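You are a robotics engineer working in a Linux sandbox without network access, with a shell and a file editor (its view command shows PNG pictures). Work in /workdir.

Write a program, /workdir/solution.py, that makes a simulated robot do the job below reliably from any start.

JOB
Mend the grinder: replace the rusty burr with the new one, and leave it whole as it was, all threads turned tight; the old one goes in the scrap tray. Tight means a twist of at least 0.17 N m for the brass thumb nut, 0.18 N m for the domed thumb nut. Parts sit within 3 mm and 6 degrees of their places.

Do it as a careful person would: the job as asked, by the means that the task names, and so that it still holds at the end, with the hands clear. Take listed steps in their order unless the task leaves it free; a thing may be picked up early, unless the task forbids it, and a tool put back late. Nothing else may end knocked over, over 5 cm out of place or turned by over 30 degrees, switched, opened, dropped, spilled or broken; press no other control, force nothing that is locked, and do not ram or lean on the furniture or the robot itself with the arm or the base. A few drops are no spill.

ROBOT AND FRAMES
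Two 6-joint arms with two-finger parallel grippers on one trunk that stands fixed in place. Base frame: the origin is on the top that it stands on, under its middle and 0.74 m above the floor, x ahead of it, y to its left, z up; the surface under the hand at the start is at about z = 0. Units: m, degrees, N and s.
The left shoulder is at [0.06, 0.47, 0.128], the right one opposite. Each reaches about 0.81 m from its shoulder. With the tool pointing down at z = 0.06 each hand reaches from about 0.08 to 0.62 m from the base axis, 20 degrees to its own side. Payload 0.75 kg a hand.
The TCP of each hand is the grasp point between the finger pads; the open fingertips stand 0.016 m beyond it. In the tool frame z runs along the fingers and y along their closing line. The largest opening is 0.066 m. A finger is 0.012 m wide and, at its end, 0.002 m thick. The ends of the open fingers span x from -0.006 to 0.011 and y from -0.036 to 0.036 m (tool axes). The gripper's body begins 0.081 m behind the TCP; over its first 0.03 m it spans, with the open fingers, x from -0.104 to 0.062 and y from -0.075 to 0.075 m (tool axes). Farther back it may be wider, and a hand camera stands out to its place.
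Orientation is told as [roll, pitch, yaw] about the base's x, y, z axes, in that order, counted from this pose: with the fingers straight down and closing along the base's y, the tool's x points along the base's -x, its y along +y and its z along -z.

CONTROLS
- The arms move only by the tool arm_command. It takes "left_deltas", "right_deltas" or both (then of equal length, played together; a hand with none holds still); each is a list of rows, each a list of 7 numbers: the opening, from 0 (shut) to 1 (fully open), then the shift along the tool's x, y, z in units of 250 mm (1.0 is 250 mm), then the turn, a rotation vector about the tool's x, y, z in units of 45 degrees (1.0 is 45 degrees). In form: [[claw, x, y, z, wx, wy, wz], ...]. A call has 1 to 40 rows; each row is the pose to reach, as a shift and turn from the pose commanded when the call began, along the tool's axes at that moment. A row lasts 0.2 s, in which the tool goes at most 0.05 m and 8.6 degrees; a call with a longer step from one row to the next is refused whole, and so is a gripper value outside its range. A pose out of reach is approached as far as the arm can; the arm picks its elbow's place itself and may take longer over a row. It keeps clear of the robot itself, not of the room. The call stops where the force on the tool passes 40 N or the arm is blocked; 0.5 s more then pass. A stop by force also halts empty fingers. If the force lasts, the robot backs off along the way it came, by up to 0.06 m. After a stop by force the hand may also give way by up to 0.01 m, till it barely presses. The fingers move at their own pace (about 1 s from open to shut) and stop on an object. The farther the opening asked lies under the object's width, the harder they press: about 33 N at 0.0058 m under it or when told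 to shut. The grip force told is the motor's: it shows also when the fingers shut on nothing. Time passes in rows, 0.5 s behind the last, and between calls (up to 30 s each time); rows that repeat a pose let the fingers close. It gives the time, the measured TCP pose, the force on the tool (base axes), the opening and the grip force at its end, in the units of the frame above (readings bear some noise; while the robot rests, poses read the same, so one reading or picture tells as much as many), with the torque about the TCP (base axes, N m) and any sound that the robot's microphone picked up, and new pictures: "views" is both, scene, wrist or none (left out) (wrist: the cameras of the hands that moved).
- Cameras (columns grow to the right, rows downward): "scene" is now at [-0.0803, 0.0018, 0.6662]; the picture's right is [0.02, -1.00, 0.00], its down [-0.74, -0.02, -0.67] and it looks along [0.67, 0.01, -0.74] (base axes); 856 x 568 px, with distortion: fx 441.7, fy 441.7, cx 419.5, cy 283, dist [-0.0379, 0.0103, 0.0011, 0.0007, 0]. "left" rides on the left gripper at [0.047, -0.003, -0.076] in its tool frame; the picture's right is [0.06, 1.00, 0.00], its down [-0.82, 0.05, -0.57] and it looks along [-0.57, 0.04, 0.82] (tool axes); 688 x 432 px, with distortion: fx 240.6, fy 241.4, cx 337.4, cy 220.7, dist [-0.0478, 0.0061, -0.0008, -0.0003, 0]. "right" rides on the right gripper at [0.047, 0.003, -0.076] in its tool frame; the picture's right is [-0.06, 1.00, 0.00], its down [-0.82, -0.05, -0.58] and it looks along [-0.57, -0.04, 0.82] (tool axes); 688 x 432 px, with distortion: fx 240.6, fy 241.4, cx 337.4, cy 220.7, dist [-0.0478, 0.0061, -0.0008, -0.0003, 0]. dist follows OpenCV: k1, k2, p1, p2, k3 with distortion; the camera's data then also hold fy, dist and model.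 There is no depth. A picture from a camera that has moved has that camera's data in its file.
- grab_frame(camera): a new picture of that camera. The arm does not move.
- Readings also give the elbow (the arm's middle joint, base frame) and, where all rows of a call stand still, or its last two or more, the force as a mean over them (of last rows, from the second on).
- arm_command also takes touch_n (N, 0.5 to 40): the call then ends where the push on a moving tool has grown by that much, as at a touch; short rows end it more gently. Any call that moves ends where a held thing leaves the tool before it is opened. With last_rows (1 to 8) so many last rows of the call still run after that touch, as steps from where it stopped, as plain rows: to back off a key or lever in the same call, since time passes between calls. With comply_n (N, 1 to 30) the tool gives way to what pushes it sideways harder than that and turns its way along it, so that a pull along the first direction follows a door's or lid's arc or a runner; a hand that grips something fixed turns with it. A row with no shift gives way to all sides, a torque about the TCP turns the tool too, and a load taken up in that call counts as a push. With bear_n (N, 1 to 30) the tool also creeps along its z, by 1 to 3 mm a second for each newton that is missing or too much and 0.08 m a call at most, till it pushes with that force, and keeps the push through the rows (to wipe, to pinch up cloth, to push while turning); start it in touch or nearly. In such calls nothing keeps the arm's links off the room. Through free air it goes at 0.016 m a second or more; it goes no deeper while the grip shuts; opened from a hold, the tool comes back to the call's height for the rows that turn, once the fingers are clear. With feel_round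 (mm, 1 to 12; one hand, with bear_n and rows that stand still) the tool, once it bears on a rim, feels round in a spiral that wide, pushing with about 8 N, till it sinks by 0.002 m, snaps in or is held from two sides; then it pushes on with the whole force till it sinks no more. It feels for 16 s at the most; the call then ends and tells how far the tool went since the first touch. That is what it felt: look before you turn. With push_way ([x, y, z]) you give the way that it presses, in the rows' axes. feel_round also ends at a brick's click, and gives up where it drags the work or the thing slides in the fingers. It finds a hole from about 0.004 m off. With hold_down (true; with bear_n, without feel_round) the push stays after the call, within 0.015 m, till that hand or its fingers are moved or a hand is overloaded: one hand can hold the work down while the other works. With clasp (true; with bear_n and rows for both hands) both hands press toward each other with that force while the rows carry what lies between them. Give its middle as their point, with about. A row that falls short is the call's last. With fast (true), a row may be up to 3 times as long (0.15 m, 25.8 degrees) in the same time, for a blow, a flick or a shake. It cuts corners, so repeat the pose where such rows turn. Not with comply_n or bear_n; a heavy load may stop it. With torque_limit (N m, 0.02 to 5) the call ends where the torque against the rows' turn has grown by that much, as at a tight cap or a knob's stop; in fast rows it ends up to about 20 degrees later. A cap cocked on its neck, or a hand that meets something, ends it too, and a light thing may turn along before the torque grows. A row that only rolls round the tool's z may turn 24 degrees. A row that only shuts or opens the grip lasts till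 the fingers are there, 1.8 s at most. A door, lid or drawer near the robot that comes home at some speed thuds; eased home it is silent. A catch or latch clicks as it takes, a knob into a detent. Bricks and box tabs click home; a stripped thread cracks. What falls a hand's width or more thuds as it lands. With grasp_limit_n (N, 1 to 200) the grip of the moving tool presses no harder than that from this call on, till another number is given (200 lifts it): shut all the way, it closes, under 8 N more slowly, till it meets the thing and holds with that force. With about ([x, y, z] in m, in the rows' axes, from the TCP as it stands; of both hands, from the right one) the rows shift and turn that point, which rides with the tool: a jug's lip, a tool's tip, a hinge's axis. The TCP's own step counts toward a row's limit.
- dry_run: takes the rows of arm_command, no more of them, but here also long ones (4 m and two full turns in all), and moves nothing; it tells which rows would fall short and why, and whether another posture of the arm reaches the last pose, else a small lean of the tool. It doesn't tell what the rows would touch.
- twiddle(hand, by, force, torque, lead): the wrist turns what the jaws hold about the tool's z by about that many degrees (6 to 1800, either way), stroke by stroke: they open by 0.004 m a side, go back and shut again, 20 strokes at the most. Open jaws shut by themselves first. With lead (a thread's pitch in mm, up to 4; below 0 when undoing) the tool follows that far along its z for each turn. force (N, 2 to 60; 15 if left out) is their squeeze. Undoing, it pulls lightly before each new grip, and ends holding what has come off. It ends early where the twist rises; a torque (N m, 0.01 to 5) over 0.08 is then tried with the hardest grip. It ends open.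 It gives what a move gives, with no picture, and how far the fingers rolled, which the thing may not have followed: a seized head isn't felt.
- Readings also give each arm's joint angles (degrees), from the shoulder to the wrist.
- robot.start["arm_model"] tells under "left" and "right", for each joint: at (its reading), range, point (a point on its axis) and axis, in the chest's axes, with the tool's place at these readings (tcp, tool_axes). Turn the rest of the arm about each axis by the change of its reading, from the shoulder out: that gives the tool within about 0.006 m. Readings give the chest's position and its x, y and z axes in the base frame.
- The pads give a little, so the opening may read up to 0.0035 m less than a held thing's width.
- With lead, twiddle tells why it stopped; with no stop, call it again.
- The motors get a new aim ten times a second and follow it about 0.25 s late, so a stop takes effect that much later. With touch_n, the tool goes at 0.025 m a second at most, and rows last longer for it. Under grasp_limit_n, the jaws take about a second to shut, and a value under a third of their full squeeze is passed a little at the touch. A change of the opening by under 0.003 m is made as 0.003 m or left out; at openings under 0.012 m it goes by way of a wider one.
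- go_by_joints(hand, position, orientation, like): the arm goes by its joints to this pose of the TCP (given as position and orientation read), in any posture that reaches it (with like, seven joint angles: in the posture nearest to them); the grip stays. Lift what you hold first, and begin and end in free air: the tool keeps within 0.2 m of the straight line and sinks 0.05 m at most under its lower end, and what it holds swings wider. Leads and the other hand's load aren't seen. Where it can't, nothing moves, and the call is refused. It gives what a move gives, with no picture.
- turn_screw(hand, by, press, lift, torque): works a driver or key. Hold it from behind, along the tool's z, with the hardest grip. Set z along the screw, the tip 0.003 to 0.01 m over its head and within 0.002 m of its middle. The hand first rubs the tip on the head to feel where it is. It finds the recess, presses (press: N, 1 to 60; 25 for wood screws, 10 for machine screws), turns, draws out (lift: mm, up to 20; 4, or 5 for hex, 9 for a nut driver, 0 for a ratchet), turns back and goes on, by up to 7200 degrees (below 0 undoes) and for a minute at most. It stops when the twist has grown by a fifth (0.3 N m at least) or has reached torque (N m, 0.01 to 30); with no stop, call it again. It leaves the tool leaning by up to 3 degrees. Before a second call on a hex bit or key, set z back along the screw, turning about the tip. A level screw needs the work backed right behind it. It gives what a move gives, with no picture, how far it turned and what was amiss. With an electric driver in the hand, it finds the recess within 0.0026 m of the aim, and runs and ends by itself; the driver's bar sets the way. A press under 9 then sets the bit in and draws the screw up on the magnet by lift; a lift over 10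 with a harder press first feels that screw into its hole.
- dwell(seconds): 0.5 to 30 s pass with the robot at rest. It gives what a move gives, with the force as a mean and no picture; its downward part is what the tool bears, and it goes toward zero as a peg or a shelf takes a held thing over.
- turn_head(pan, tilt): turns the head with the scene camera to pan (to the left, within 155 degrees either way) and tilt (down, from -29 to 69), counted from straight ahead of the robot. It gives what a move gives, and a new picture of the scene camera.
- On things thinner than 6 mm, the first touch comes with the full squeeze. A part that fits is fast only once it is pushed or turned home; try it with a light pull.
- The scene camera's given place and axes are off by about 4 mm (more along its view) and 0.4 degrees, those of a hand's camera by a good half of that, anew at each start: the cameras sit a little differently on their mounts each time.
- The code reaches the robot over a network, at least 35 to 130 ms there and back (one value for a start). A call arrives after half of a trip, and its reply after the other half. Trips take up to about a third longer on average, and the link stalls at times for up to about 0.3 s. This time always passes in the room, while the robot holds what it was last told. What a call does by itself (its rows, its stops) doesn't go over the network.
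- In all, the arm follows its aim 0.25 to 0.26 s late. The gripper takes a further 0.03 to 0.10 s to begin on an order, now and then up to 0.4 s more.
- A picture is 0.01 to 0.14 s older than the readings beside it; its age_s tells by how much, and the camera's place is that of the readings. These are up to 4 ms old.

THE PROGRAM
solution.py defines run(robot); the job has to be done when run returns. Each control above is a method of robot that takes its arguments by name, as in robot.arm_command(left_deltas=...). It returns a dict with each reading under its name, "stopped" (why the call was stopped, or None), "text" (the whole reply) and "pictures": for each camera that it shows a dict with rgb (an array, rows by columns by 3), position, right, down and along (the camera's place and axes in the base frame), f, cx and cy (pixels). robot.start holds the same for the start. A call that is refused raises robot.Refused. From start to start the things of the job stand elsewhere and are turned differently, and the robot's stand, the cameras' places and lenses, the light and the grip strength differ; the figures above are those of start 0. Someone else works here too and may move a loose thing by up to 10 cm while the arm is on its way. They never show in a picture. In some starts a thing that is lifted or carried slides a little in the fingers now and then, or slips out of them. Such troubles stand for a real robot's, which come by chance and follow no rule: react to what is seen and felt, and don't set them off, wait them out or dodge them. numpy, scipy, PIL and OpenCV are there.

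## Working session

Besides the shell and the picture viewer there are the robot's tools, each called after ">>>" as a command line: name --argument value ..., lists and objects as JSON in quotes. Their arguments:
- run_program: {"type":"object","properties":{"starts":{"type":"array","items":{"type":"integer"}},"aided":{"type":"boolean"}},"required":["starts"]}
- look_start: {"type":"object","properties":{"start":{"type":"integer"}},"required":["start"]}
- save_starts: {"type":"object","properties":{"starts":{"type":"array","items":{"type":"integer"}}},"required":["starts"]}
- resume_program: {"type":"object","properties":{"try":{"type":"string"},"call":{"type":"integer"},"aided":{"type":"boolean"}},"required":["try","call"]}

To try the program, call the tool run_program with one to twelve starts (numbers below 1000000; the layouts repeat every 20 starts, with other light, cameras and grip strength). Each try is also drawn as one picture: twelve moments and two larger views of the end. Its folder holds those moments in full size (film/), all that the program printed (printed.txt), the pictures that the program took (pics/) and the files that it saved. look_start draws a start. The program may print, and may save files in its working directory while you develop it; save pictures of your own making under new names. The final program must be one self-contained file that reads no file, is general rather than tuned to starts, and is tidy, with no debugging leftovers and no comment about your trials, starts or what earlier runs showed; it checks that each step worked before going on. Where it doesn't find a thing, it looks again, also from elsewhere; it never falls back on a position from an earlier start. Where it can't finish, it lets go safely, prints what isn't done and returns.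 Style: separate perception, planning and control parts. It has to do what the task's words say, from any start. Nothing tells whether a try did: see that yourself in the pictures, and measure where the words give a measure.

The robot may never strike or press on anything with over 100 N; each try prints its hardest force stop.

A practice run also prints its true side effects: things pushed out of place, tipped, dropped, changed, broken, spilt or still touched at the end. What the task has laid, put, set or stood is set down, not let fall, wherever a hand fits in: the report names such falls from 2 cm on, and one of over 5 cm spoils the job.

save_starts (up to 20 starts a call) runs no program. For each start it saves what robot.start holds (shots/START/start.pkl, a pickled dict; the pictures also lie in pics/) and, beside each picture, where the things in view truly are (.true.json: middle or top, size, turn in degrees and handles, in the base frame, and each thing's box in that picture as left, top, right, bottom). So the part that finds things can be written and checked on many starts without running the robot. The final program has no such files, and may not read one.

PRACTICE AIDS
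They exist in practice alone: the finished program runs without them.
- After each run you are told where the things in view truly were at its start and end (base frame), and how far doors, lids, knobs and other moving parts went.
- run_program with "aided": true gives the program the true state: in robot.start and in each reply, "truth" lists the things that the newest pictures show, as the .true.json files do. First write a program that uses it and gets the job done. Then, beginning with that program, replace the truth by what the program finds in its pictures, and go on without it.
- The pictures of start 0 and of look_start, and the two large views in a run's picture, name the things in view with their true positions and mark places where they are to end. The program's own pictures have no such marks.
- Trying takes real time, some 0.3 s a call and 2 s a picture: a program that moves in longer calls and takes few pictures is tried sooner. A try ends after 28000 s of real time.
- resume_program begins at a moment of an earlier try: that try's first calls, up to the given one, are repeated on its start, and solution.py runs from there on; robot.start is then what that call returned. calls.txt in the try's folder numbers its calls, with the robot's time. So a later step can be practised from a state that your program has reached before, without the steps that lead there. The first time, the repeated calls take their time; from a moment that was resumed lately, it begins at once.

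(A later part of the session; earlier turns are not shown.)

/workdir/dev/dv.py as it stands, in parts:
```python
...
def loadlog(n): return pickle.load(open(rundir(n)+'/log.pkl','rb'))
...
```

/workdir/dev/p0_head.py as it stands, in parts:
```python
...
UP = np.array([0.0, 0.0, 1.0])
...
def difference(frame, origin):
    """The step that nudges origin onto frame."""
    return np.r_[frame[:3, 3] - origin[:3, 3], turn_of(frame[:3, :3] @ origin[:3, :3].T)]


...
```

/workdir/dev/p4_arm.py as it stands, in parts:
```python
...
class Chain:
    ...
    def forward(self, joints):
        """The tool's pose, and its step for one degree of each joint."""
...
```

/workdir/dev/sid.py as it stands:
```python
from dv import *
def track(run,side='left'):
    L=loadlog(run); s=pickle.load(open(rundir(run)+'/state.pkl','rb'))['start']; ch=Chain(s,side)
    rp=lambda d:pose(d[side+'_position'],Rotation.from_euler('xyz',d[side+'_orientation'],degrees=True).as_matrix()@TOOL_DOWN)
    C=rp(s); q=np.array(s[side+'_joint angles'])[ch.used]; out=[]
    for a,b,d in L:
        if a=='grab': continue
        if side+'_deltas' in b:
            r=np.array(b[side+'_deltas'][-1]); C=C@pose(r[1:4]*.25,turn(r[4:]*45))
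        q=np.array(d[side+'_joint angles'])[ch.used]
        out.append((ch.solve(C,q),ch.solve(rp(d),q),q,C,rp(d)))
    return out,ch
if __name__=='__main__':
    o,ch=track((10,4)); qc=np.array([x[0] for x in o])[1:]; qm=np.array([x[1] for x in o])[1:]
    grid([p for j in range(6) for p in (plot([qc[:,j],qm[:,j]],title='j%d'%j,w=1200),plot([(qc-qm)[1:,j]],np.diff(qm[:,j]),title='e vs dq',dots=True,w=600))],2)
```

View /workdir/pics/z.png

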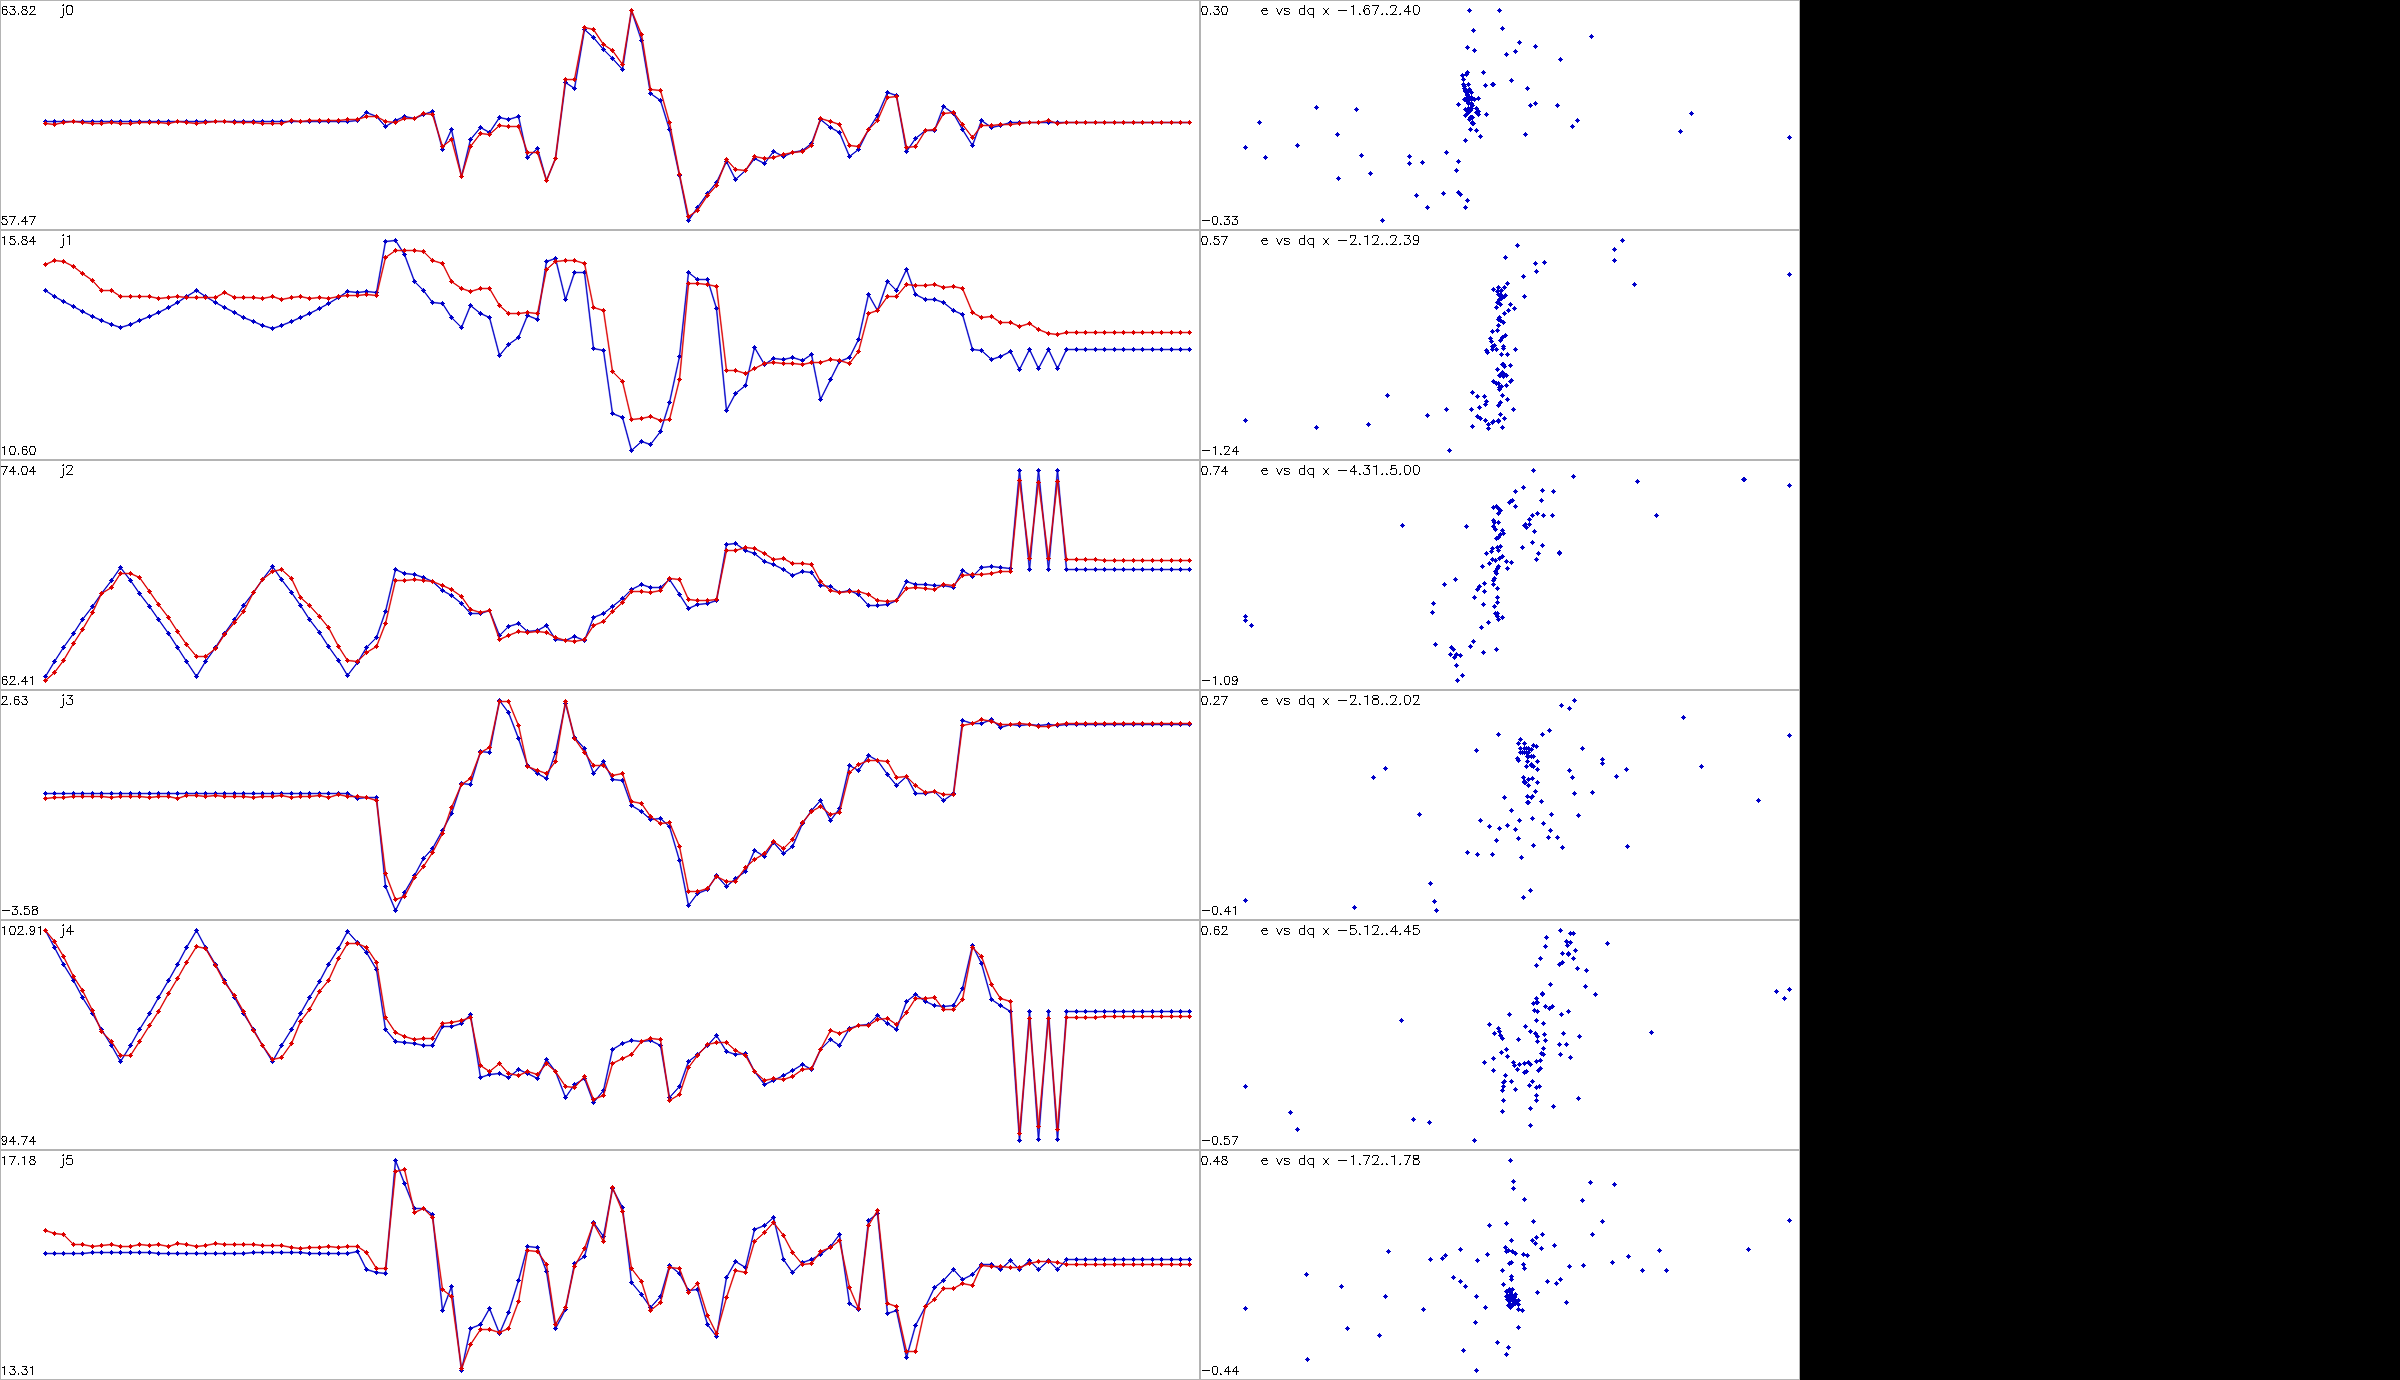

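```bash
cd /workdir/dev; cat > sid2.py <<'E'
from sid import *
for run in ((10,4),(10,25)):
    o,ch=track(run); qc=np.array([x[0] for x in o])[1:]; qm=np.array([x[1] for x in o])[1:]; e=qc-qm; dq=np.diff(qm,axis=0); dc=np.diff(qc,axis=0)
    L=[l for l in loadlog(run)][1:]; W=np.array([np.r_[l[2]['left_wrist_force'],l[2]['left_ft_torque']] for l in L])
    Js=[ch.forward(q)[1]*np.array([180/np.pi]*3+[1]*3)[:,None] for q in qm]; tau=np.array([J.T@w for J,w in zip(Js,W)])
    print(run)
    for j in range(6):
        mv=abs(dq[:,j])>.15; s=np.sign(dq[mv,j]); c=np.linalg.lstsq(np.c_[s,s*0+1],e[1:][mv,j],rcond=None)[0]; r=e[1:][mv,j]-np.c_[s,s*0+1]@c
        k=np.polyfit(e[:,j],tau[:,j],1); big=abs(dq[mv,j])>1
        print(j,'w %.2f bias %.2f scatter %.2f n %d'%(c[0],c[1],r.std(),mv.sum()),'w big %.2f'%np.mean((r*s)[big]+c[0]),'k Nm/deg %.2f off %.2f res(deg) %.2f'%(k[0],k[1],(tau[:,j]-np.polyval(k,e[:,j])).std()/abs(k[0])))
    # small-step data: elbow and wrist error against position
    if run[1]==4:
        for j in (2,4): print(np.c_[qm[:33,j],e[:33,j]].round(2).T)
E
python sid2.py
```

```text
(10, 4)
0 w 0.12 bias -0.04 scatter 0.10 n 39 w big 0.02 k Nm/deg -0.03 off -0.05 res(deg) 7.78
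1 w 0.64 bias -0.30 scatter 0.13 n 24 w big 0.68 k Nm/deg -0.01 off 0.30 res(deg) 93.23
2 w 0.43 bias -0.11 scatter 0.30 n 67 w big 0.46 k Nm/deg -2.22 off -0.26 res(deg) 0.36
3 w 0.09 bias -0.07 scatter 0.15 n 43 w big 0.13 k Nm/deg -0.08 off -0.02 res(deg) 1.35
4 w 0.22 bias 0.05 scatter 0.22 n 77 w big 0.33 k Nm/deg 0.61 off -0.25 res(deg) 1.26
5 w 0.10 bias -0.01 scatter 0.15 n 46 w big 0.17 k Nm/deg -0.03 off -0.00 res(deg) 0.62
[[62.41 62.85 63.47 64.42 65.19 66.13 67.19 67.5  68.29 68.29 68.06 67.3  66.61 65.88 65.08 64.39 63.72 63.72 64.16 64.93 65.56 66.17 67.24 67.95 68.42 68.51 68.05 66.95 66.54 65.91 65.32 64.26
  63.48]
 [ 0.21  0.58  0.74  0.55  0.55  0.34  0.01  0.41  0.34 -0.38 -0.86 -0.82 -0.87 -0.9  -0.87 -0.97 -1.09 -0.3   0.06  0.08  0.2   0.34  0.02  0.01  0.25 -0.55 -0.8  -0.43 -0.76 -0.88 -1.06 -0.79
  -0.81]]
[[102.91 102.46 101.87 101.12 100.54  99.78  98.96  98.55  98.01  98.01  98.57  99.21  99.74 100.43 101.02 101.62 102.28 102.18 101.53 100.87 100.35  99.73  99.    98.41  97.89  97.95  98.5   99.35
   99.8  100.52 100.94 101.82 102.38]
 [ -0.03  -0.24  -0.29  -0.18  -0.25  -0.11   0.09  -0.13  -0.2    0.42   0.48   0.46   0.56   0.5    0.55   0.6    0.6    0.04   0.04   0.06  -0.06  -0.07   0.03   0.    -0.1    0.46   0.53   0.3
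    0.48   0.4    0.62   0.39   0.49]]
(10, 25)
0 w 0.17 bias -0.05 scatter 0.08 n 38 w big 0.14 k Nm/deg -0.24 off -0.03 res(deg) 0.91
1 w 0.59 bias -0.29 scatter 0.17 n 20 w big 0.52 k Nm/deg -0.42 off 0.10 res(deg) 1.33
2 w 0.39 bias 0.08 scatter 0.21 n 69 w big 0.47 k Nm/deg -2.04 off 0.18 res(deg) 0.31
3 w 0.10 bias 0.03 scatter 0.13 n 44 w big 0.20 k Nm/deg -0.28 off -0.00 res(deg) 0.37
4 w 0.20 bias -0.09 scatter 0.18 n 75 w big 0.32 k Nm/deg 0.46 off -0.01 res(deg) 1.28
5 w 0.11 bias -0.06 scatter 0.15 n 48 w big 0.25 k Nm/deg -0.01 off 0.00 res(deg) 2.79
```

```bash
cd /workdir/dev; cat > sid3.py <<'E'
from sid import *
for run in ((10,25),):
    o,ch=track(run); L=loadlog(run)
    print('pose-vs-joints',np.std([x[1]-x[2] for x in o[1:]],0).round(3))
    for k in list(range(2,35))+list(range(104,112)):
        x=o[k]; d=difference(x[3],x[4]); r=np.array([.21,-.37,0]); r/=np.linalg.norm(r); t=np.cross(UP,r)
        print(k,'dt %.1f'%(L[k][2]['t']-L[k-1][2]['t']),'dc',(x[0]-o[k-1][0])[[1,2,4]].round(2),'dq',(x[1]-o[k-1][1])[[1,2,4]].round(2),'e',(x[0]-x[1])[[1,2,4]].round(2),'rad,z,pitch',round(d[:3]@r*1e3,1),round(d[2]*1e3,1),round(d[3:]@t,2),'F',round(np.array(L[k][2]['left_wrist_force'])@r,1),L[k][2]['left_wrist_force'][2])
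E
python sid3.py
```

```text
pose-vs-joints [0.031 0.042 0.06  0.042 0.053 0.041]
2 dt 0.8 dc [-0.16  0.82 -0.66] dq [-0.09  1.02 -0.9 ] e [ 0.16  0.35 -0.17] rad,z,pitch 0.2 -3.0 0.34 F 1.4 2.7
3 dt 0.8 dc [-0.15  0.8  -0.65] dq [ 0.09  0.79 -0.59] e [-0.07  0.35 -0.23] rad,z,pitch -0.2 -1.3 0.05 F 2.9 3.2
4 dt 0.8 dc [-0.14  0.78 -0.64] dq [-0.08  0.62 -0.64] e [-0.13  0.51 -0.24] rad,z,pitch -0.7 -1.7 0.14 F 2.3 2.6
5 dt 0.8 dc [-0.13  0.76 -0.64] dq [-0.03  0.87 -0.75] e [-0.23  0.4  -0.13] rad,z,pitch -1.1 -0.4 0.05 F 3.0 2.0
6 dt 0.8 dc [-0.12  0.75 -0.63] dq [-0.04  0.6  -0.44] e [-0.3   0.55 -0.32] rad,z,pitch -1.0 -0.6 -0.08 F 3.2 2.7
7 dt 0.8 dc [-0.11  0.73 -0.63] dq [-0.01  0.75 -0.64] e [-0.4   0.54 -0.31] rad,z,pitch -1.2 0.2 -0.17 F 3.4 2.3
8 dt 0.8 dc [-0.1   0.72 -0.62] dq [-0.02  0.9  -0.78] e [-0.48  0.36 -0.15] rad,z,pitch -1.5 1.7 -0.27 F 5.0 2.1
9 dt 0.8 dc [-0.09  0.71 -0.62] dq [ 0.02  0.47 -0.39] e [-0.6   0.6  -0.37] rad,z,pitch -1.6 1.3 -0.37 F 4.3 2.0
10 dt 0.8 dc [ 0.08 -0.7   0.62] dq [-0.04  0.06  0.01] e [-0.47 -0.15  0.23] rad,z,pitch -1.3 4.3 -0.39 F -0.3 -2.5
11 dt 0.8 dc [ 0.1  -0.73  0.62] dq [ 0.06 -0.5   0.64] e [-0.43 -0.37  0.22] rad,z,pitch -0.6 5.1 -0.58 F -1.9 -2.5
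12 dt 0.8 dc [ 0.1  -0.73  0.62] dq [ 0.04 -0.63  0.6 ] e [-0.36 -0.47  0.25] rad,z,pitch -0.4 5.1 -0.58 F -2.0 -2.0
13 dt 0.8 dc [ 0.11 -0.74  0.63] dq [-0.   -0.52  0.52] e [-0.25 -0.69  0.35] rad,z,pitch -0.0 5.4 -0.58 F -2.2 -3.2
14 dt 0.8 dc [ 0.12 -0.75  0.63] dq [ 0.04 -0.79  0.66] e [-0.17 -0.65  0.33] rad,z,pitch 0.1 4.6 -0.49 F -2.1 -3.3
15 dt 0.8 dc [ 0.12 -0.76  0.64] dq [ 0.02 -0.85  0.7 ] e [-0.07 -0.57  0.27] rad,z,pitch 0.3 3.4 -0.37 F -2.5 -3.0
16 dt 0.8 dc [ 0.14 -0.79  0.65] dq [ 0.04 -0.88  0.74] e [ 0.03 -0.48  0.18] rad,z,pitch 0.6 2.2 -0.27 F -4.2 -2.7
17 dt 0.8 dc [ 0.15 -0.81  0.65] dq [-0.02 -1.05  0.66] e [ 0.2  -0.23  0.18] rad,z,pitch 0.4 -0.3 0.14 F -4.4 -3.7
18 dt 0.8 dc [-0.16  0.82 -0.66] dq [-0.05  0.05 -0.19] e [ 0.09  0.54 -0.29] rad,z,pitch -0.0 -3.4 0.34 F 0.5 1.9
19 dt 0.8 dc [-0.15  0.8  -0.65] dq [ 0.03  0.68 -0.52] e [-0.09  0.66 -0.42] rad,z,pitch -0.3 -2.7 0.14 F 1.8 2.5
20 dt 0.8 dc [-0.13  0.78 -0.64] dq [-0.04  0.9  -0.76] e [-0.18  0.54 -0.31] rad,z,pitch -0.7 -1.4 0.05 F 3.2 2.6
21 dt 0.8 dc [-0.13  0.76 -0.64] dq [ 0.01  0.67 -0.55] e [-0.32  0.63 -0.39] rad,z,pitch -1.0 -0.9 -0.08 F 3.4 2.1
22 dt 0.8 dc [-0.12  0.75 -0.63] dq [-0.03  0.66 -0.63] e [-0.41  0.72 -0.39] rad,z,pitch -1.4 -0.7 -0.08 F 3.9 2.4
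23 dt 0.8 dc [-0.11  0.73 -0.63] dq [-0.02  0.93 -0.81] e [-0.49  0.53 -0.21] rad,z,pitch -1.7 0.9 -0.17 F 4.8 1.9
24 dt 0.8 dc [-0.1   0.72 -0.62] dq [-0.06  0.86 -0.61] e [-0.52  0.39 -0.23] rad,z,pitch -1.4 1.9 -0.37 F 4.1 2.1
25 dt 0.8 dc [-0.09  0.71 -0.62] dq [ 0.04  0.47 -0.5 ] e [-0.65  0.62 -0.34] rad,z,pitch -1.9 1.6 -0.37 F 5.2 2.5
26 dt 0.8 dc [ 0.08 -0.7   0.61] dq [-0.01  0.01  0.02] e [-0.56 -0.09  0.25] rad,z,pitch -1.8 4.6 -0.39 F -1.0 -1.3
27 dt 0.8 dc [ 0.1  -0.73  0.63] dq [-0.03 -0.44  0.57] e [-0.43 -0.38  0.31] rad,z,pitch -1.0 5.1 -0.49 F -2.5 -2.5
28 dt 0.8 dc [ 0.1  -0.73  0.62] dq [ 0.14 -0.82  0.78] e [-0.46 -0.28  0.16] rad,z,pitch -0.8 4.9 -0.58 F -2.4 -2.4
29 dt 0.8 dc [ 0.11 -0.74  0.63] dq [-0.01 -0.52  0.54] e [-0.34 -0.5   0.26] rad,z,pitch -0.3 5.1 -0.58 F -1.4 -3.1
30 dt 0.8 dc [ 0.11 -0.74  0.63] dq [-0.06 -0.74  0.61] e [-0.16 -0.5   0.28] rad,z,pitch -0.0 3.8 -0.39 F -3.6 -2.0
31 dt 0.8 dc [ 0.13 -0.77  0.64] dq [ 0.07 -0.93  0.65] e [-0.1  -0.35  0.27] rad,z,pitch -0.3 2.5 -0.17 F -2.8 -2.4
32 dt 0.8 dc [ 0.14 -0.79  0.65] dq [ 0.02 -0.67  0.65] e [ 0.03 -0.47  0.27] rad,z,pitch 0.3 2.2 -0.17 F -4.6 -2.9
33 dt 0.8 dc [ 0.15 -0.81  0.66] dq [ 0.05 -1.11  0.74] e [ 0.13 -0.17  0.18] rad,z,pitch 0.1 -0.1 0.14 F -5.4 -3.4
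34 dt 1.2 dc [ 0.01  0.81 -0.48] dq [ 0.    0.08 -0.08] e [ 0.13  0.56 -0.22] rad,z,pitch -0.2 -3.9 0.48 F 0.9 2.0
104 dt 0.8 dc [-0.44  5.42 -4.99] dq [-0.11  4.83 -5.04] e [-0.93  0.59 -0.46] rad,z,pitch -1.8 3.7 -0.79 F 6.5 1.8
105 dt 0.7 dc [ 0.47 -5.47  5.  ] dq [ 0.12 -4.13  4.12] e [-0.59 -0.75  0.42] rad,z,pitch -0.6 8.1 -0.91 F -1.4 -2.6
106 dt 1.7 dc [-0.46  5.45 -4.99] dq [-0.14  4.15 -4.23] e [-0.9   0.55 -0.35] rad,z,pitch -2.1 3.7 -0.7 F 5.5 2.6
107 dt 1.6 dc [ 0.48 -5.48  5.  ] dq [ 0.11 -4.42  4.43] e [-0.53 -0.51  0.23] rad,z,pitch -0.5 6.5 -0.82 F -1.3 -3.5
108 dt 3.2 dc [-0.47  5.47 -5.  ] dq [-0.08  4.26 -4.3 ] e [-0.92  0.7  -0.47] rad,z,pitch -2.1 3.1 -0.7 F 5.9 3.0
109 dt 3.2 dc [ 0.48 -5.48  5.  ] dq [ 0.13 -4.46  4.46] e [-0.57 -0.32  0.07] rad,z,pitch -0.6 5.8 -0.82 F -1.8 -2.4
110 dt 1.0 dc [ 0. -0.  0.] dq [ 0.   -0.02  0.02] e [-0.58 -0.3   0.05] rad,z,pitch -0.6 5.7 -0.82 F -0.9 -2.3
111 dt 1.1 dc [0. 0. 0.] dq [0. 0. 0.] e [-0.58 -0.3   0.05] rad,z,pitch -0.6 5.7 -0.82 F -1.1 -2.1
```

```bash
cd /workdir/dev; ls -la; cat mk.sh; wc -l *.py; cat p0_head.py p1_shapes.py p1b_parts.py
```

```text
total 109364
drwxr-xr-x 3 agent agent     4096 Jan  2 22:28 .
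drwxr-xr-x 7 agent agent     4096 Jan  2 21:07 ..
-rw-r--r-- 1 agent agent 76156678 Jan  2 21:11 C1.pkl
-rw-r--r-- 1 agent agent     2337 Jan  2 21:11 ba1.py
-rw-r--r-- 1 agent agent     3364 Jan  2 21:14 ba2.py
-rw-r--r-- 1 agent agent     1701 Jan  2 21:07 base.py
-rw-r--r-- 1 agent agent     5595 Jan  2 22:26 devlog.py
-rw-r--r-- 1 agent agent     2544 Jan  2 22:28 dv.py
-rw-r--r-- 1 agent agent     1003 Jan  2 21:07 e1.py
-rw-r--r-- 1 agent agent      934 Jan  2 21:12 e2.py
-rw-r--r-- 1 agent agent     1510 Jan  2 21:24 e3.py
-rw-r--r-- 1 agent agent     1178 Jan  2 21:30 e4.py
-rw-r--r-- 1 agent agent     2549 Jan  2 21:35 e5.py
-rw-r--r-- 1 agent agent     2717 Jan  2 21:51 e6.py
-rw-r--r-- 1 agent agent     2174 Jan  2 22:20 e7.py
-rw-r--r-- 1 agent agent      811 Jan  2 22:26 e8.py
-rw-r--r-- 1 agent agent     2236 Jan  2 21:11 fit.py
-rw-r--r-- 1 agent agent     1035 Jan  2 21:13 kin.py
-rw-r--r-- 1 agent agent 17833088 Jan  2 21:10 left_stack.npy
-rw-r--r-- 1 agent agent      622 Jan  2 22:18 m1.py
-rw-r--r-- 1 agent agent      927 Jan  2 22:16 m2.py
-rw-r--r-- 1 agent agent     1007 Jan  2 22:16 m3.py
-rw-r--r-- 1 agent agent      243 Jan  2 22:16 m4.py
-rw-r--r-- 1 agent agent     1150 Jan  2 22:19 m5.py
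-rw-r--r-- 1 agent agent     1384 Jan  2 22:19 m6.py
-rw-r--r-- 1 agent agent      790 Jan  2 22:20 m7.py
-rw-r--r-- 1 agent agent     3290 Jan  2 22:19 meas.py
-rw-r--r-- 1 agent agent      110 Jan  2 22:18 mk.sh
drwxr-xr-x 2 agent agent     4096 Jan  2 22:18 old
-rw-r--r-- 1 agent agent     2510 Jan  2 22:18 p0_head.py
-rw-r--r-- 1 agent agent     7703 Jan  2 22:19 p1_shapes.py
-rw-r--r-- 1 agent agent     2489 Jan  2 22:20 p1b_parts.py
-rw-r--r-- 1 agent agent     7166 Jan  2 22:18 p2_fit.py
-rw-r--r-- 1 agent agent     6992 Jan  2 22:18 p4_arm.py
-rw-r--r-- 1 agent agent        0 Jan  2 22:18 parts_dev.py
-rw-r--r-- 1 agent agent 17833088 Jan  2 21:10 right_stack.npy
-rw-r--r-- 1 agent agent      918 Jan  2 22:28 sid.py
-rw-r--r-- 1 agent agent     1040 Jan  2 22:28 sid2.py
-rw-r--r-- 1 agent agent      635 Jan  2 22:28 sid3.py
-rw-r--r-- 1 agent agent     2887 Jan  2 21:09 vis.py
cd /workdir/dev; cat p0_head.py p1_shapes.py p1b_parts.py p2_fit.py p4_arm.py devlog.py "$@" > ../solution.py
   35 ba1.py
   52 ba2.py
   28 base.py
   85 devlog.py
   38 dv.py
   24 e1.py
   20 e2.py
   24 e3.py
   23 e4.py
   33 e5.py
   37 e6.py
   25 e7.py
   17 e8.py
   43 fit.py
   19 kin.py
   10 m1.py
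   14 m2.py
   16 m3.py
    3 m4.py
   16 m5.py
   22 m6.py
   12 m7.py
   53 meas.py
   90 p0_head.py
  156 p1_shapes.py
   35 p1b_parts.py
  134 p2_fit.py
  158 p4_arm.py
    0 parts_dev.py
   15 sid.py
   13 sid2.py
    7 sid3.py
   51 vis.py
 1308 total
"""Mend a coffee grinder: strip it, swap the rusty burr for the new one, and build it up again.

Lengths are in metres and angles in degrees unless a name says otherwise; poses are 4 x 4 matrices.
"""
import cv2
import numpy as np
from scipy.spatial import ConvexHull
from scipy.spatial.transform import Rotation

# ======================================================================================
# Geometry
# ======================================================================================

UP = np.array([0.0, 0.0, 1.0])
TOOL_DOWN = np.diag([-1.0, 1.0, -1.0])


class Trouble(Exception):
    """A step did not work and could not be made good."""


def turn(rotvec):
    return cv2.Rodrigues(np.radians(np.asarray(rotvec, float)))[0]


def turn_of(matrix):
    return Rotation.from_matrix(matrix[:3, :3]).as_rotvec(degrees=True)


def pose(position=(0, 0, 0), axes=None):
    result = np.eye(4)
    result[:3, 3] = position
    if axes is not None:
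        result[:3, :3] = axes
    return result


def upright(x, y, z, yaw=0.0):
    return pose((x, y, z), turn([0, 0, yaw]))


def shifted(frame, shift):
    return pose(frame[:3, 3] + shift, frame[:3, :3])


def inverse(frame):
    return pose(-frame[:3, :3].T @ frame[:3, 3], frame[:3, :3].T)


def carry(frame, points):
    return np.asarray(points, float) @ frame[:3, :3].T + frame[:3, 3]


def nudged(frame, step):
    """The frame shifted by step[:3] and turned about its origin by step[3:], both in outer axes."""
    return pose(frame[:3, 3] + step[:3], turn(step[3:]) @ frame[:3, :3])


def difference(frame, origin):
    """The step that nudges origin onto frame."""
    return np.r_[frame[:3, 3] - origin[:3, 3], turn_of(frame[:3, :3] @ origin[:3, :3].T)]


def nearest_axes(matrix):
    u, _, v = np.linalg.svd(np.asarray(matrix, float))
    return u @ v


def yaw_of(frame):
    return np.degrees(np.arctan2(frame[1, 0] - frame[0, 1], frame[0, 0] + frame[1, 1]))


def tilt_of(frame):
    return np.degrees(np.arccos(np.clip(frame[2, 2], -1, 1)))


def wrap(angle, period=360.0):
    return (angle + period / 2) % period - period / 2


def tool_axes(yaw, lean=0.0):
    """Fingers down, turned by yaw, then leaned about their closing line toward the camera's side."""
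    return turn([0, 0, yaw]) @ turn([0, -lean, 0]) @ TOOL_DOWN


def spread(shift, angle):
    """Covariance of a step from its standard deviations, each one number or three."""
    return np.diag(np.r_[np.broadcast_to(shift, 3), np.broadcast_to(angle, 3)] ** 2)


# ======================================================================================
# Shapes
# ======================================================================================
# An outline is an array of samples: point, tangent, polarity. It runs anticlockwise round what it
# bounds; the polarity is 1 where the outside is brighter, -1 where it is darker, and 0 for either.

def segment(a, b, count, polarity=0):
    a, b = np.asarray(a, float), np.asarray(b, float)
    along = (np.arange(count)[:, None] + 0.5) / count
    return np.c_[a + along * (b - a), np.tile((b - a) / np.linalg.norm(b - a), (count, 1)), np.full(count, polarity)]


def circle(radius, z, count, polarity=0, x=0.0, y=0.0):
    angle = np.linspace(0, 2 * np.pi, count, endpoint=False)
    cos, sin, zero = np.cos(angle), np.sin(angle), np.zeros(count)
    return np.c_[x + radius * cos, y + radius * sin, zero + z, -sin, cos, zero, zero + polarity]


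def rectangle(half_x, half_y, z, count, polarity=0):
    corners = [(i * half_x, j * half_y, z) for i, j in ((1, 1), (-1, 1), (-1, -1), (1, -1))]
    return np.vstack([segment(corners[i], corners[(i + 1) % 4], count, polarity) for i in range(4)])


def placed(frame, outline):
    return np.c_[carry(frame, outline[:, :3]), outline[:, 3:6] @ frame[:3, :3].T, outline[:, 6:]]


class Lump:
    """A convex solid; count is the number of samples that its silhouette gives to an outline."""

    def __init__(self, corners, count=0, polarity=0):
        hull = ConvexHull(corners)
        self.corners, self.count, self.polarity = hull.points[hull.vertices], count, polarity
        self.planes = np.unique(hull.equations.round(6) + 0.0, axis=0)

    def silhouette(self, eye):
        ahead = self.corners.mean(0) - eye
        ahead /= np.linalg.norm(ahead)
        across = np.cross(ahead, np.eye(3)[np.argmin(np.abs(ahead))])
        rays = self.corners - eye
        flat = rays @ np.array([np.cross(ahead, across), across]).T / np.maximum(rays @ ahead, 1e-3)[:, None]
        ring = cv2.convexHull((1000 * flat).astype(np.float32), returnPoints=False).ravel()
        ring = np.r_[ring, ring[0]]
        way = np.r_[0, np.cumsum(np.linalg.norm(np.diff(flat[ring], axis=0), axis=1))]
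        stops = (np.arange(self.count) + 0.5) / self.count * way[-1]
        side = np.searchsorted(way, stops) - 1
        a, b = self.corners[ring[side]], self.corners[ring[side + 1]]
        points = a + ((stops - way[side]) / (way[side + 1] - way[side]))[:, None] * (b - a)
        return np.c_[points, (b - a) / np.linalg.norm(b - a, axis=1)[:, None], np.full(self.count, self.polarity)]


def block(xs, ys, zs, count=0, polarity=0):
    """A box from its spans; a single number stands for the span from minus to plus that."""
    xs, ys = (span if np.ndim(span) else (-span, span) for span in (xs, ys))
    return Lump([(x, y, z) for x in xs for y in ys for z in zs], count, polarity)


def lathe(profile, count=0, polarity=0, x=0.0, y=0.0, sides=24):
    """A round solid from (radius, z) pairs."""
    swell = 1 + (np.pi / sides) ** 2 / 3
    return Lump(np.vstack([circle(radius * swell, z, sides, 0, x, y)[:, :3] for radius, z in profile]), count, polarity)


def wall(section, pieces):
    """A hollow round solid as wedges, from the (radius, z) corners of its section."""
    rings = np.array([circle(radius, z, pieces)[:, :3] for radius, z in section])
    return [Lump(np.vstack([rings[:, i - 1], rings[:, i]])) for i in range(pieces)]


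class Shape:
    """Solid lumps that hide things and stand in the way; sharp edges, and skins that only give a silhouette."""

    def __init__(self, lumps, edges=(), skins=()):
        self.lumps, self.edges = lumps, list(edges)
        self.skins = [lump for lump in (*lumps, *skins) if lump.count]
        self.planes = np.vstack([lump.planes for lump in lumps]).astype(np.float32)
        self.firsts = np.cumsum([0] + [len(lump.planes) for lump in lumps[:-1]])
        self.corners = np.vstack([lump.corners for lump in lumps])
        self.middle = (self.corners.min(0) + self.corners.max(0)) / 2
        self.radius = np.linalg.norm(self.corners - self.middle, axis=1).max()

    def outline(self, eye):
        edges = np.vstack(self.edges + [skin.silhouette(eye) for skin in self.skins])
        return edges[~self.hides(eye, edges[:, :3], -0.0004)]

    def _heights(self, points):
        return self.planes[:, :3] @ np.atleast_2d(points).astype(np.float32).T + self.planes[:, 3:]

    def hides(self, eye, points, margin=0.0005):
        """Which points the solids, grown by margin, hide from the eye."""
        rays = points - eye
        nearest = np.clip(rays @ (self.middle - eye) / (rays * rays).sum(1), 0, 1)
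        hidden = np.linalg.norm(eye + nearest[:, None] * rays - self.middle, axis=1) < self.radius + 0.002
        if hidden.any():
            a, b = self._heights(points[hidden]) - margin, self._heights(eye) - margin
            crossing = a / np.where(a == b, 1e-9, a - b)
            enter = np.maximum.reduceat(np.where(a > 0, np.where(b > 0, 2, crossing), 0), self.firsts)
            leave = np.minimum.reduceat(np.where((a <= 0) & (b > 0), crossing, 1), self.firsts)
            hidden[hidden] = (enter < leave).any(0)
        return hidden

    def clearance(self, points):
        """How far the points are outside the solids, at the least."""
        gaps = np.linalg.norm(points - self.middle, axis=1) - self.radius
        near = gaps < 0.03
        if near.any():
            gaps[near] = np.maximum.reduceat(self._heights(points[near]), self.firsts).min(0)
        return gaps


class Group:
    """Several (shape, pose) pairs that are fitted as one rigid body."""

    def __init__(self, members):
        self.members = members

    def outline(self, eye):
        pieces = []
        for index, (shape, frame) in enumerate(self.members):
            edges = placed(frame, shape.outline(carry(inverse(frame), eye)))
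            pieces.append(edges[~hidden_by(self.members[:index] + self.members[index + 1:], eye, edges[:, :3], -0.0002)])
        return np.vstack(pieces)


def hidden_by(members, eye, points, margin=0.0005):
    hidden = np.zeros(len(points), bool)
    for shape, frame in members:
        back = inverse(frame)
        hidden |= shape.hides(carry(back, eye), carry(back, points), margin)
    return hidden


class Fingers:
    """The outline of both fingers as the hand's camera sees them, in the tool frame."""

    def __init__(self, width):
        self.lines, self.hulls = [], []
        for side in (1, -1):
            y = side * width / 2
            front, back = np.array([0.0080, y, 0.01535]), np.array([-0.00164, y, 0.01535])
            inner = np.array([-0.0160, y + side * 0.0040, -0.024])
            outer = np.array([0.0141, y + side * 0.0146, -0.014])
            corner = front + [0, side * 0.0025, 0]
            for a, b, count in ((back + 0.04 * (inner - back), back + 1.4 * (inner - back), 30),
                                (front + 0.15 * (back - front), back + 0.15 * (front - back), 10),
                                (corner + 1.3 * (outer - corner), corner + 0.05 * (outer - corner), 30)):
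                self.lines.append(segment(a, b, count, 1) if side > 0 else segment(b, a, count, 1))
            tip = [(x, y, 0.016) for x in (0.008, -0.002) for y in (0, 0.0025)]
            tip += [(x, y, -0.040) for x in (0.019, -0.022) for y in (0.0045, 0.025)]
            root = [(x, y, z) for x in (0.027, -0.028) for y in (0.005, 0.032) for z in (-0.036, -0.056)]
            self.hulls += [(np.array(lump) + [0, width / 2, 0]) * [1, side, 1] for lump in (tip, root)]

    def outline(self, eye):
        return np.vstack(self.lines)


# Each part's frame lies at the middle of its underside; the body's x points away from its drawer.
STUDS = ((-0.057, 0.057), (0.057, -0.057))
BODY = Shape(
    [block(0.0798, 0.0798, (0.001, 0.012), 100, 1), block(0.068, 0.068, (0.012, 0.081)),
     block(0.074, 0.074, (0.0815, 0.085), 140, 1), block((-0.072, -0.068), 0.044, (0.013, 0.053)),
     block((-0.089, -0.072), 0.008, (0.025, 0.041)), lathe([(0.005, 0.085), (0.005, 0.139)], 16, sides=12),
     lathe([(0.004, 0.139), (0.003, 0.160)], sides=8), *wall([(0.025, 0.085), (0.030, 0.085), (0.028, 0.0955),
                                                             (0.026, 0.0955)], 8),
     *[lathe([(0.003, 0.085), (0.003, 0.0995)], 0, 0, x, y, 8) for x, y in STUDS]],
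    [circle(0.025, 0.096, 40, 1), circle(0.028, 0.096, 40, -1), *[circle(0.002, 0.1, 8, -1, x, y) for x, y in STUDS]])
SEATED_HOPPER = Shape(
    [lathe([(0.011, 0.040), (0.011, 0.054)], sides=12), block(0.0055, 0.044, (0.041, 0.0465)),
     *wall([(0.031, 0.004), (0.035, 0.004), (0.047, 0.040), (0.047, 0.048), (0.045, 0.048)], 12),
     *[block(span, 0.069, (0, 0.0038)) for span in ((-0.069, -0.03), (0.03, 0.069))],
     *[block(0.03, span, (0, 0.0038)) for span in ((-0.069, -0.03), (0.03, 0.069))]],
    [circle(0.0435, 0.048, 70, 1), circle(0.011, 0.054, 16),
     *[segment((i * 0.0057, j * 0.013, 0.0465), (i * 0.0057, j * 0.04, 0.0465), 8) for i in (1, -1) for j in (1, -1)]])
HOPPER = Shape(
    SEATED_HOPPER.lumps,
    [*SEATED_HOPPER.edges, circle(0.0062, 0.054, 12, 1), *[circle(0.004, 0.0039, 10, 0, x, y) for x, y in STUDS]],
    [block(0.069, 0.069, (0.0003, 0.0037), 110, 1)])
BRASS_NUT = Shape(
    [lathe([(0.013, 0.0053), (0.013, 0.016)], 44), lathe([(0.0083, 0), (0.0083, 0.0053)], sides=12)],
    [circle(0.0128, 0.016, 20), circle(0.0037, 0.016, 8, 1)])
DOMED_NUT = Shape(
    [lathe([(0.014, 0.005), (0.014, 0.0145), (0.0105, 0.0172), (0.006, 0.0192), (0.001, 0.020)], 56),
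     lathe([(0.009, 0), (0.009, 0.005)], sides=12)],
    [circle(0.014, 0.0144, 24)])
CRANK = Shape(
    [block(0.0092, 0.0092, (0, 0.012), 20), block(0.007, (-0.089, -0.009), (0, 0.004), 50),
     lathe([(0.007, 0.006), (0.0122, 0.014), (0.0122, 0.0316), (0.008, 0.036)], 36, y=-0.0832)],
    [rectangle(0.004, 0.004, 0.012, 4, 1), rectangle(0.0092, 0.0092, 0.012, 6)])
BURR = Shape(
    [lathe([(0.011, 0.022), (0.011, 0.035)], 24), lathe([(0.0198, 0), (0.0198, 0.002), (0.0115, 0.022)], 30)],
    [circle(0.011, 0.035, 28), circle(0.0058, 0.035, 20, 1)])
```

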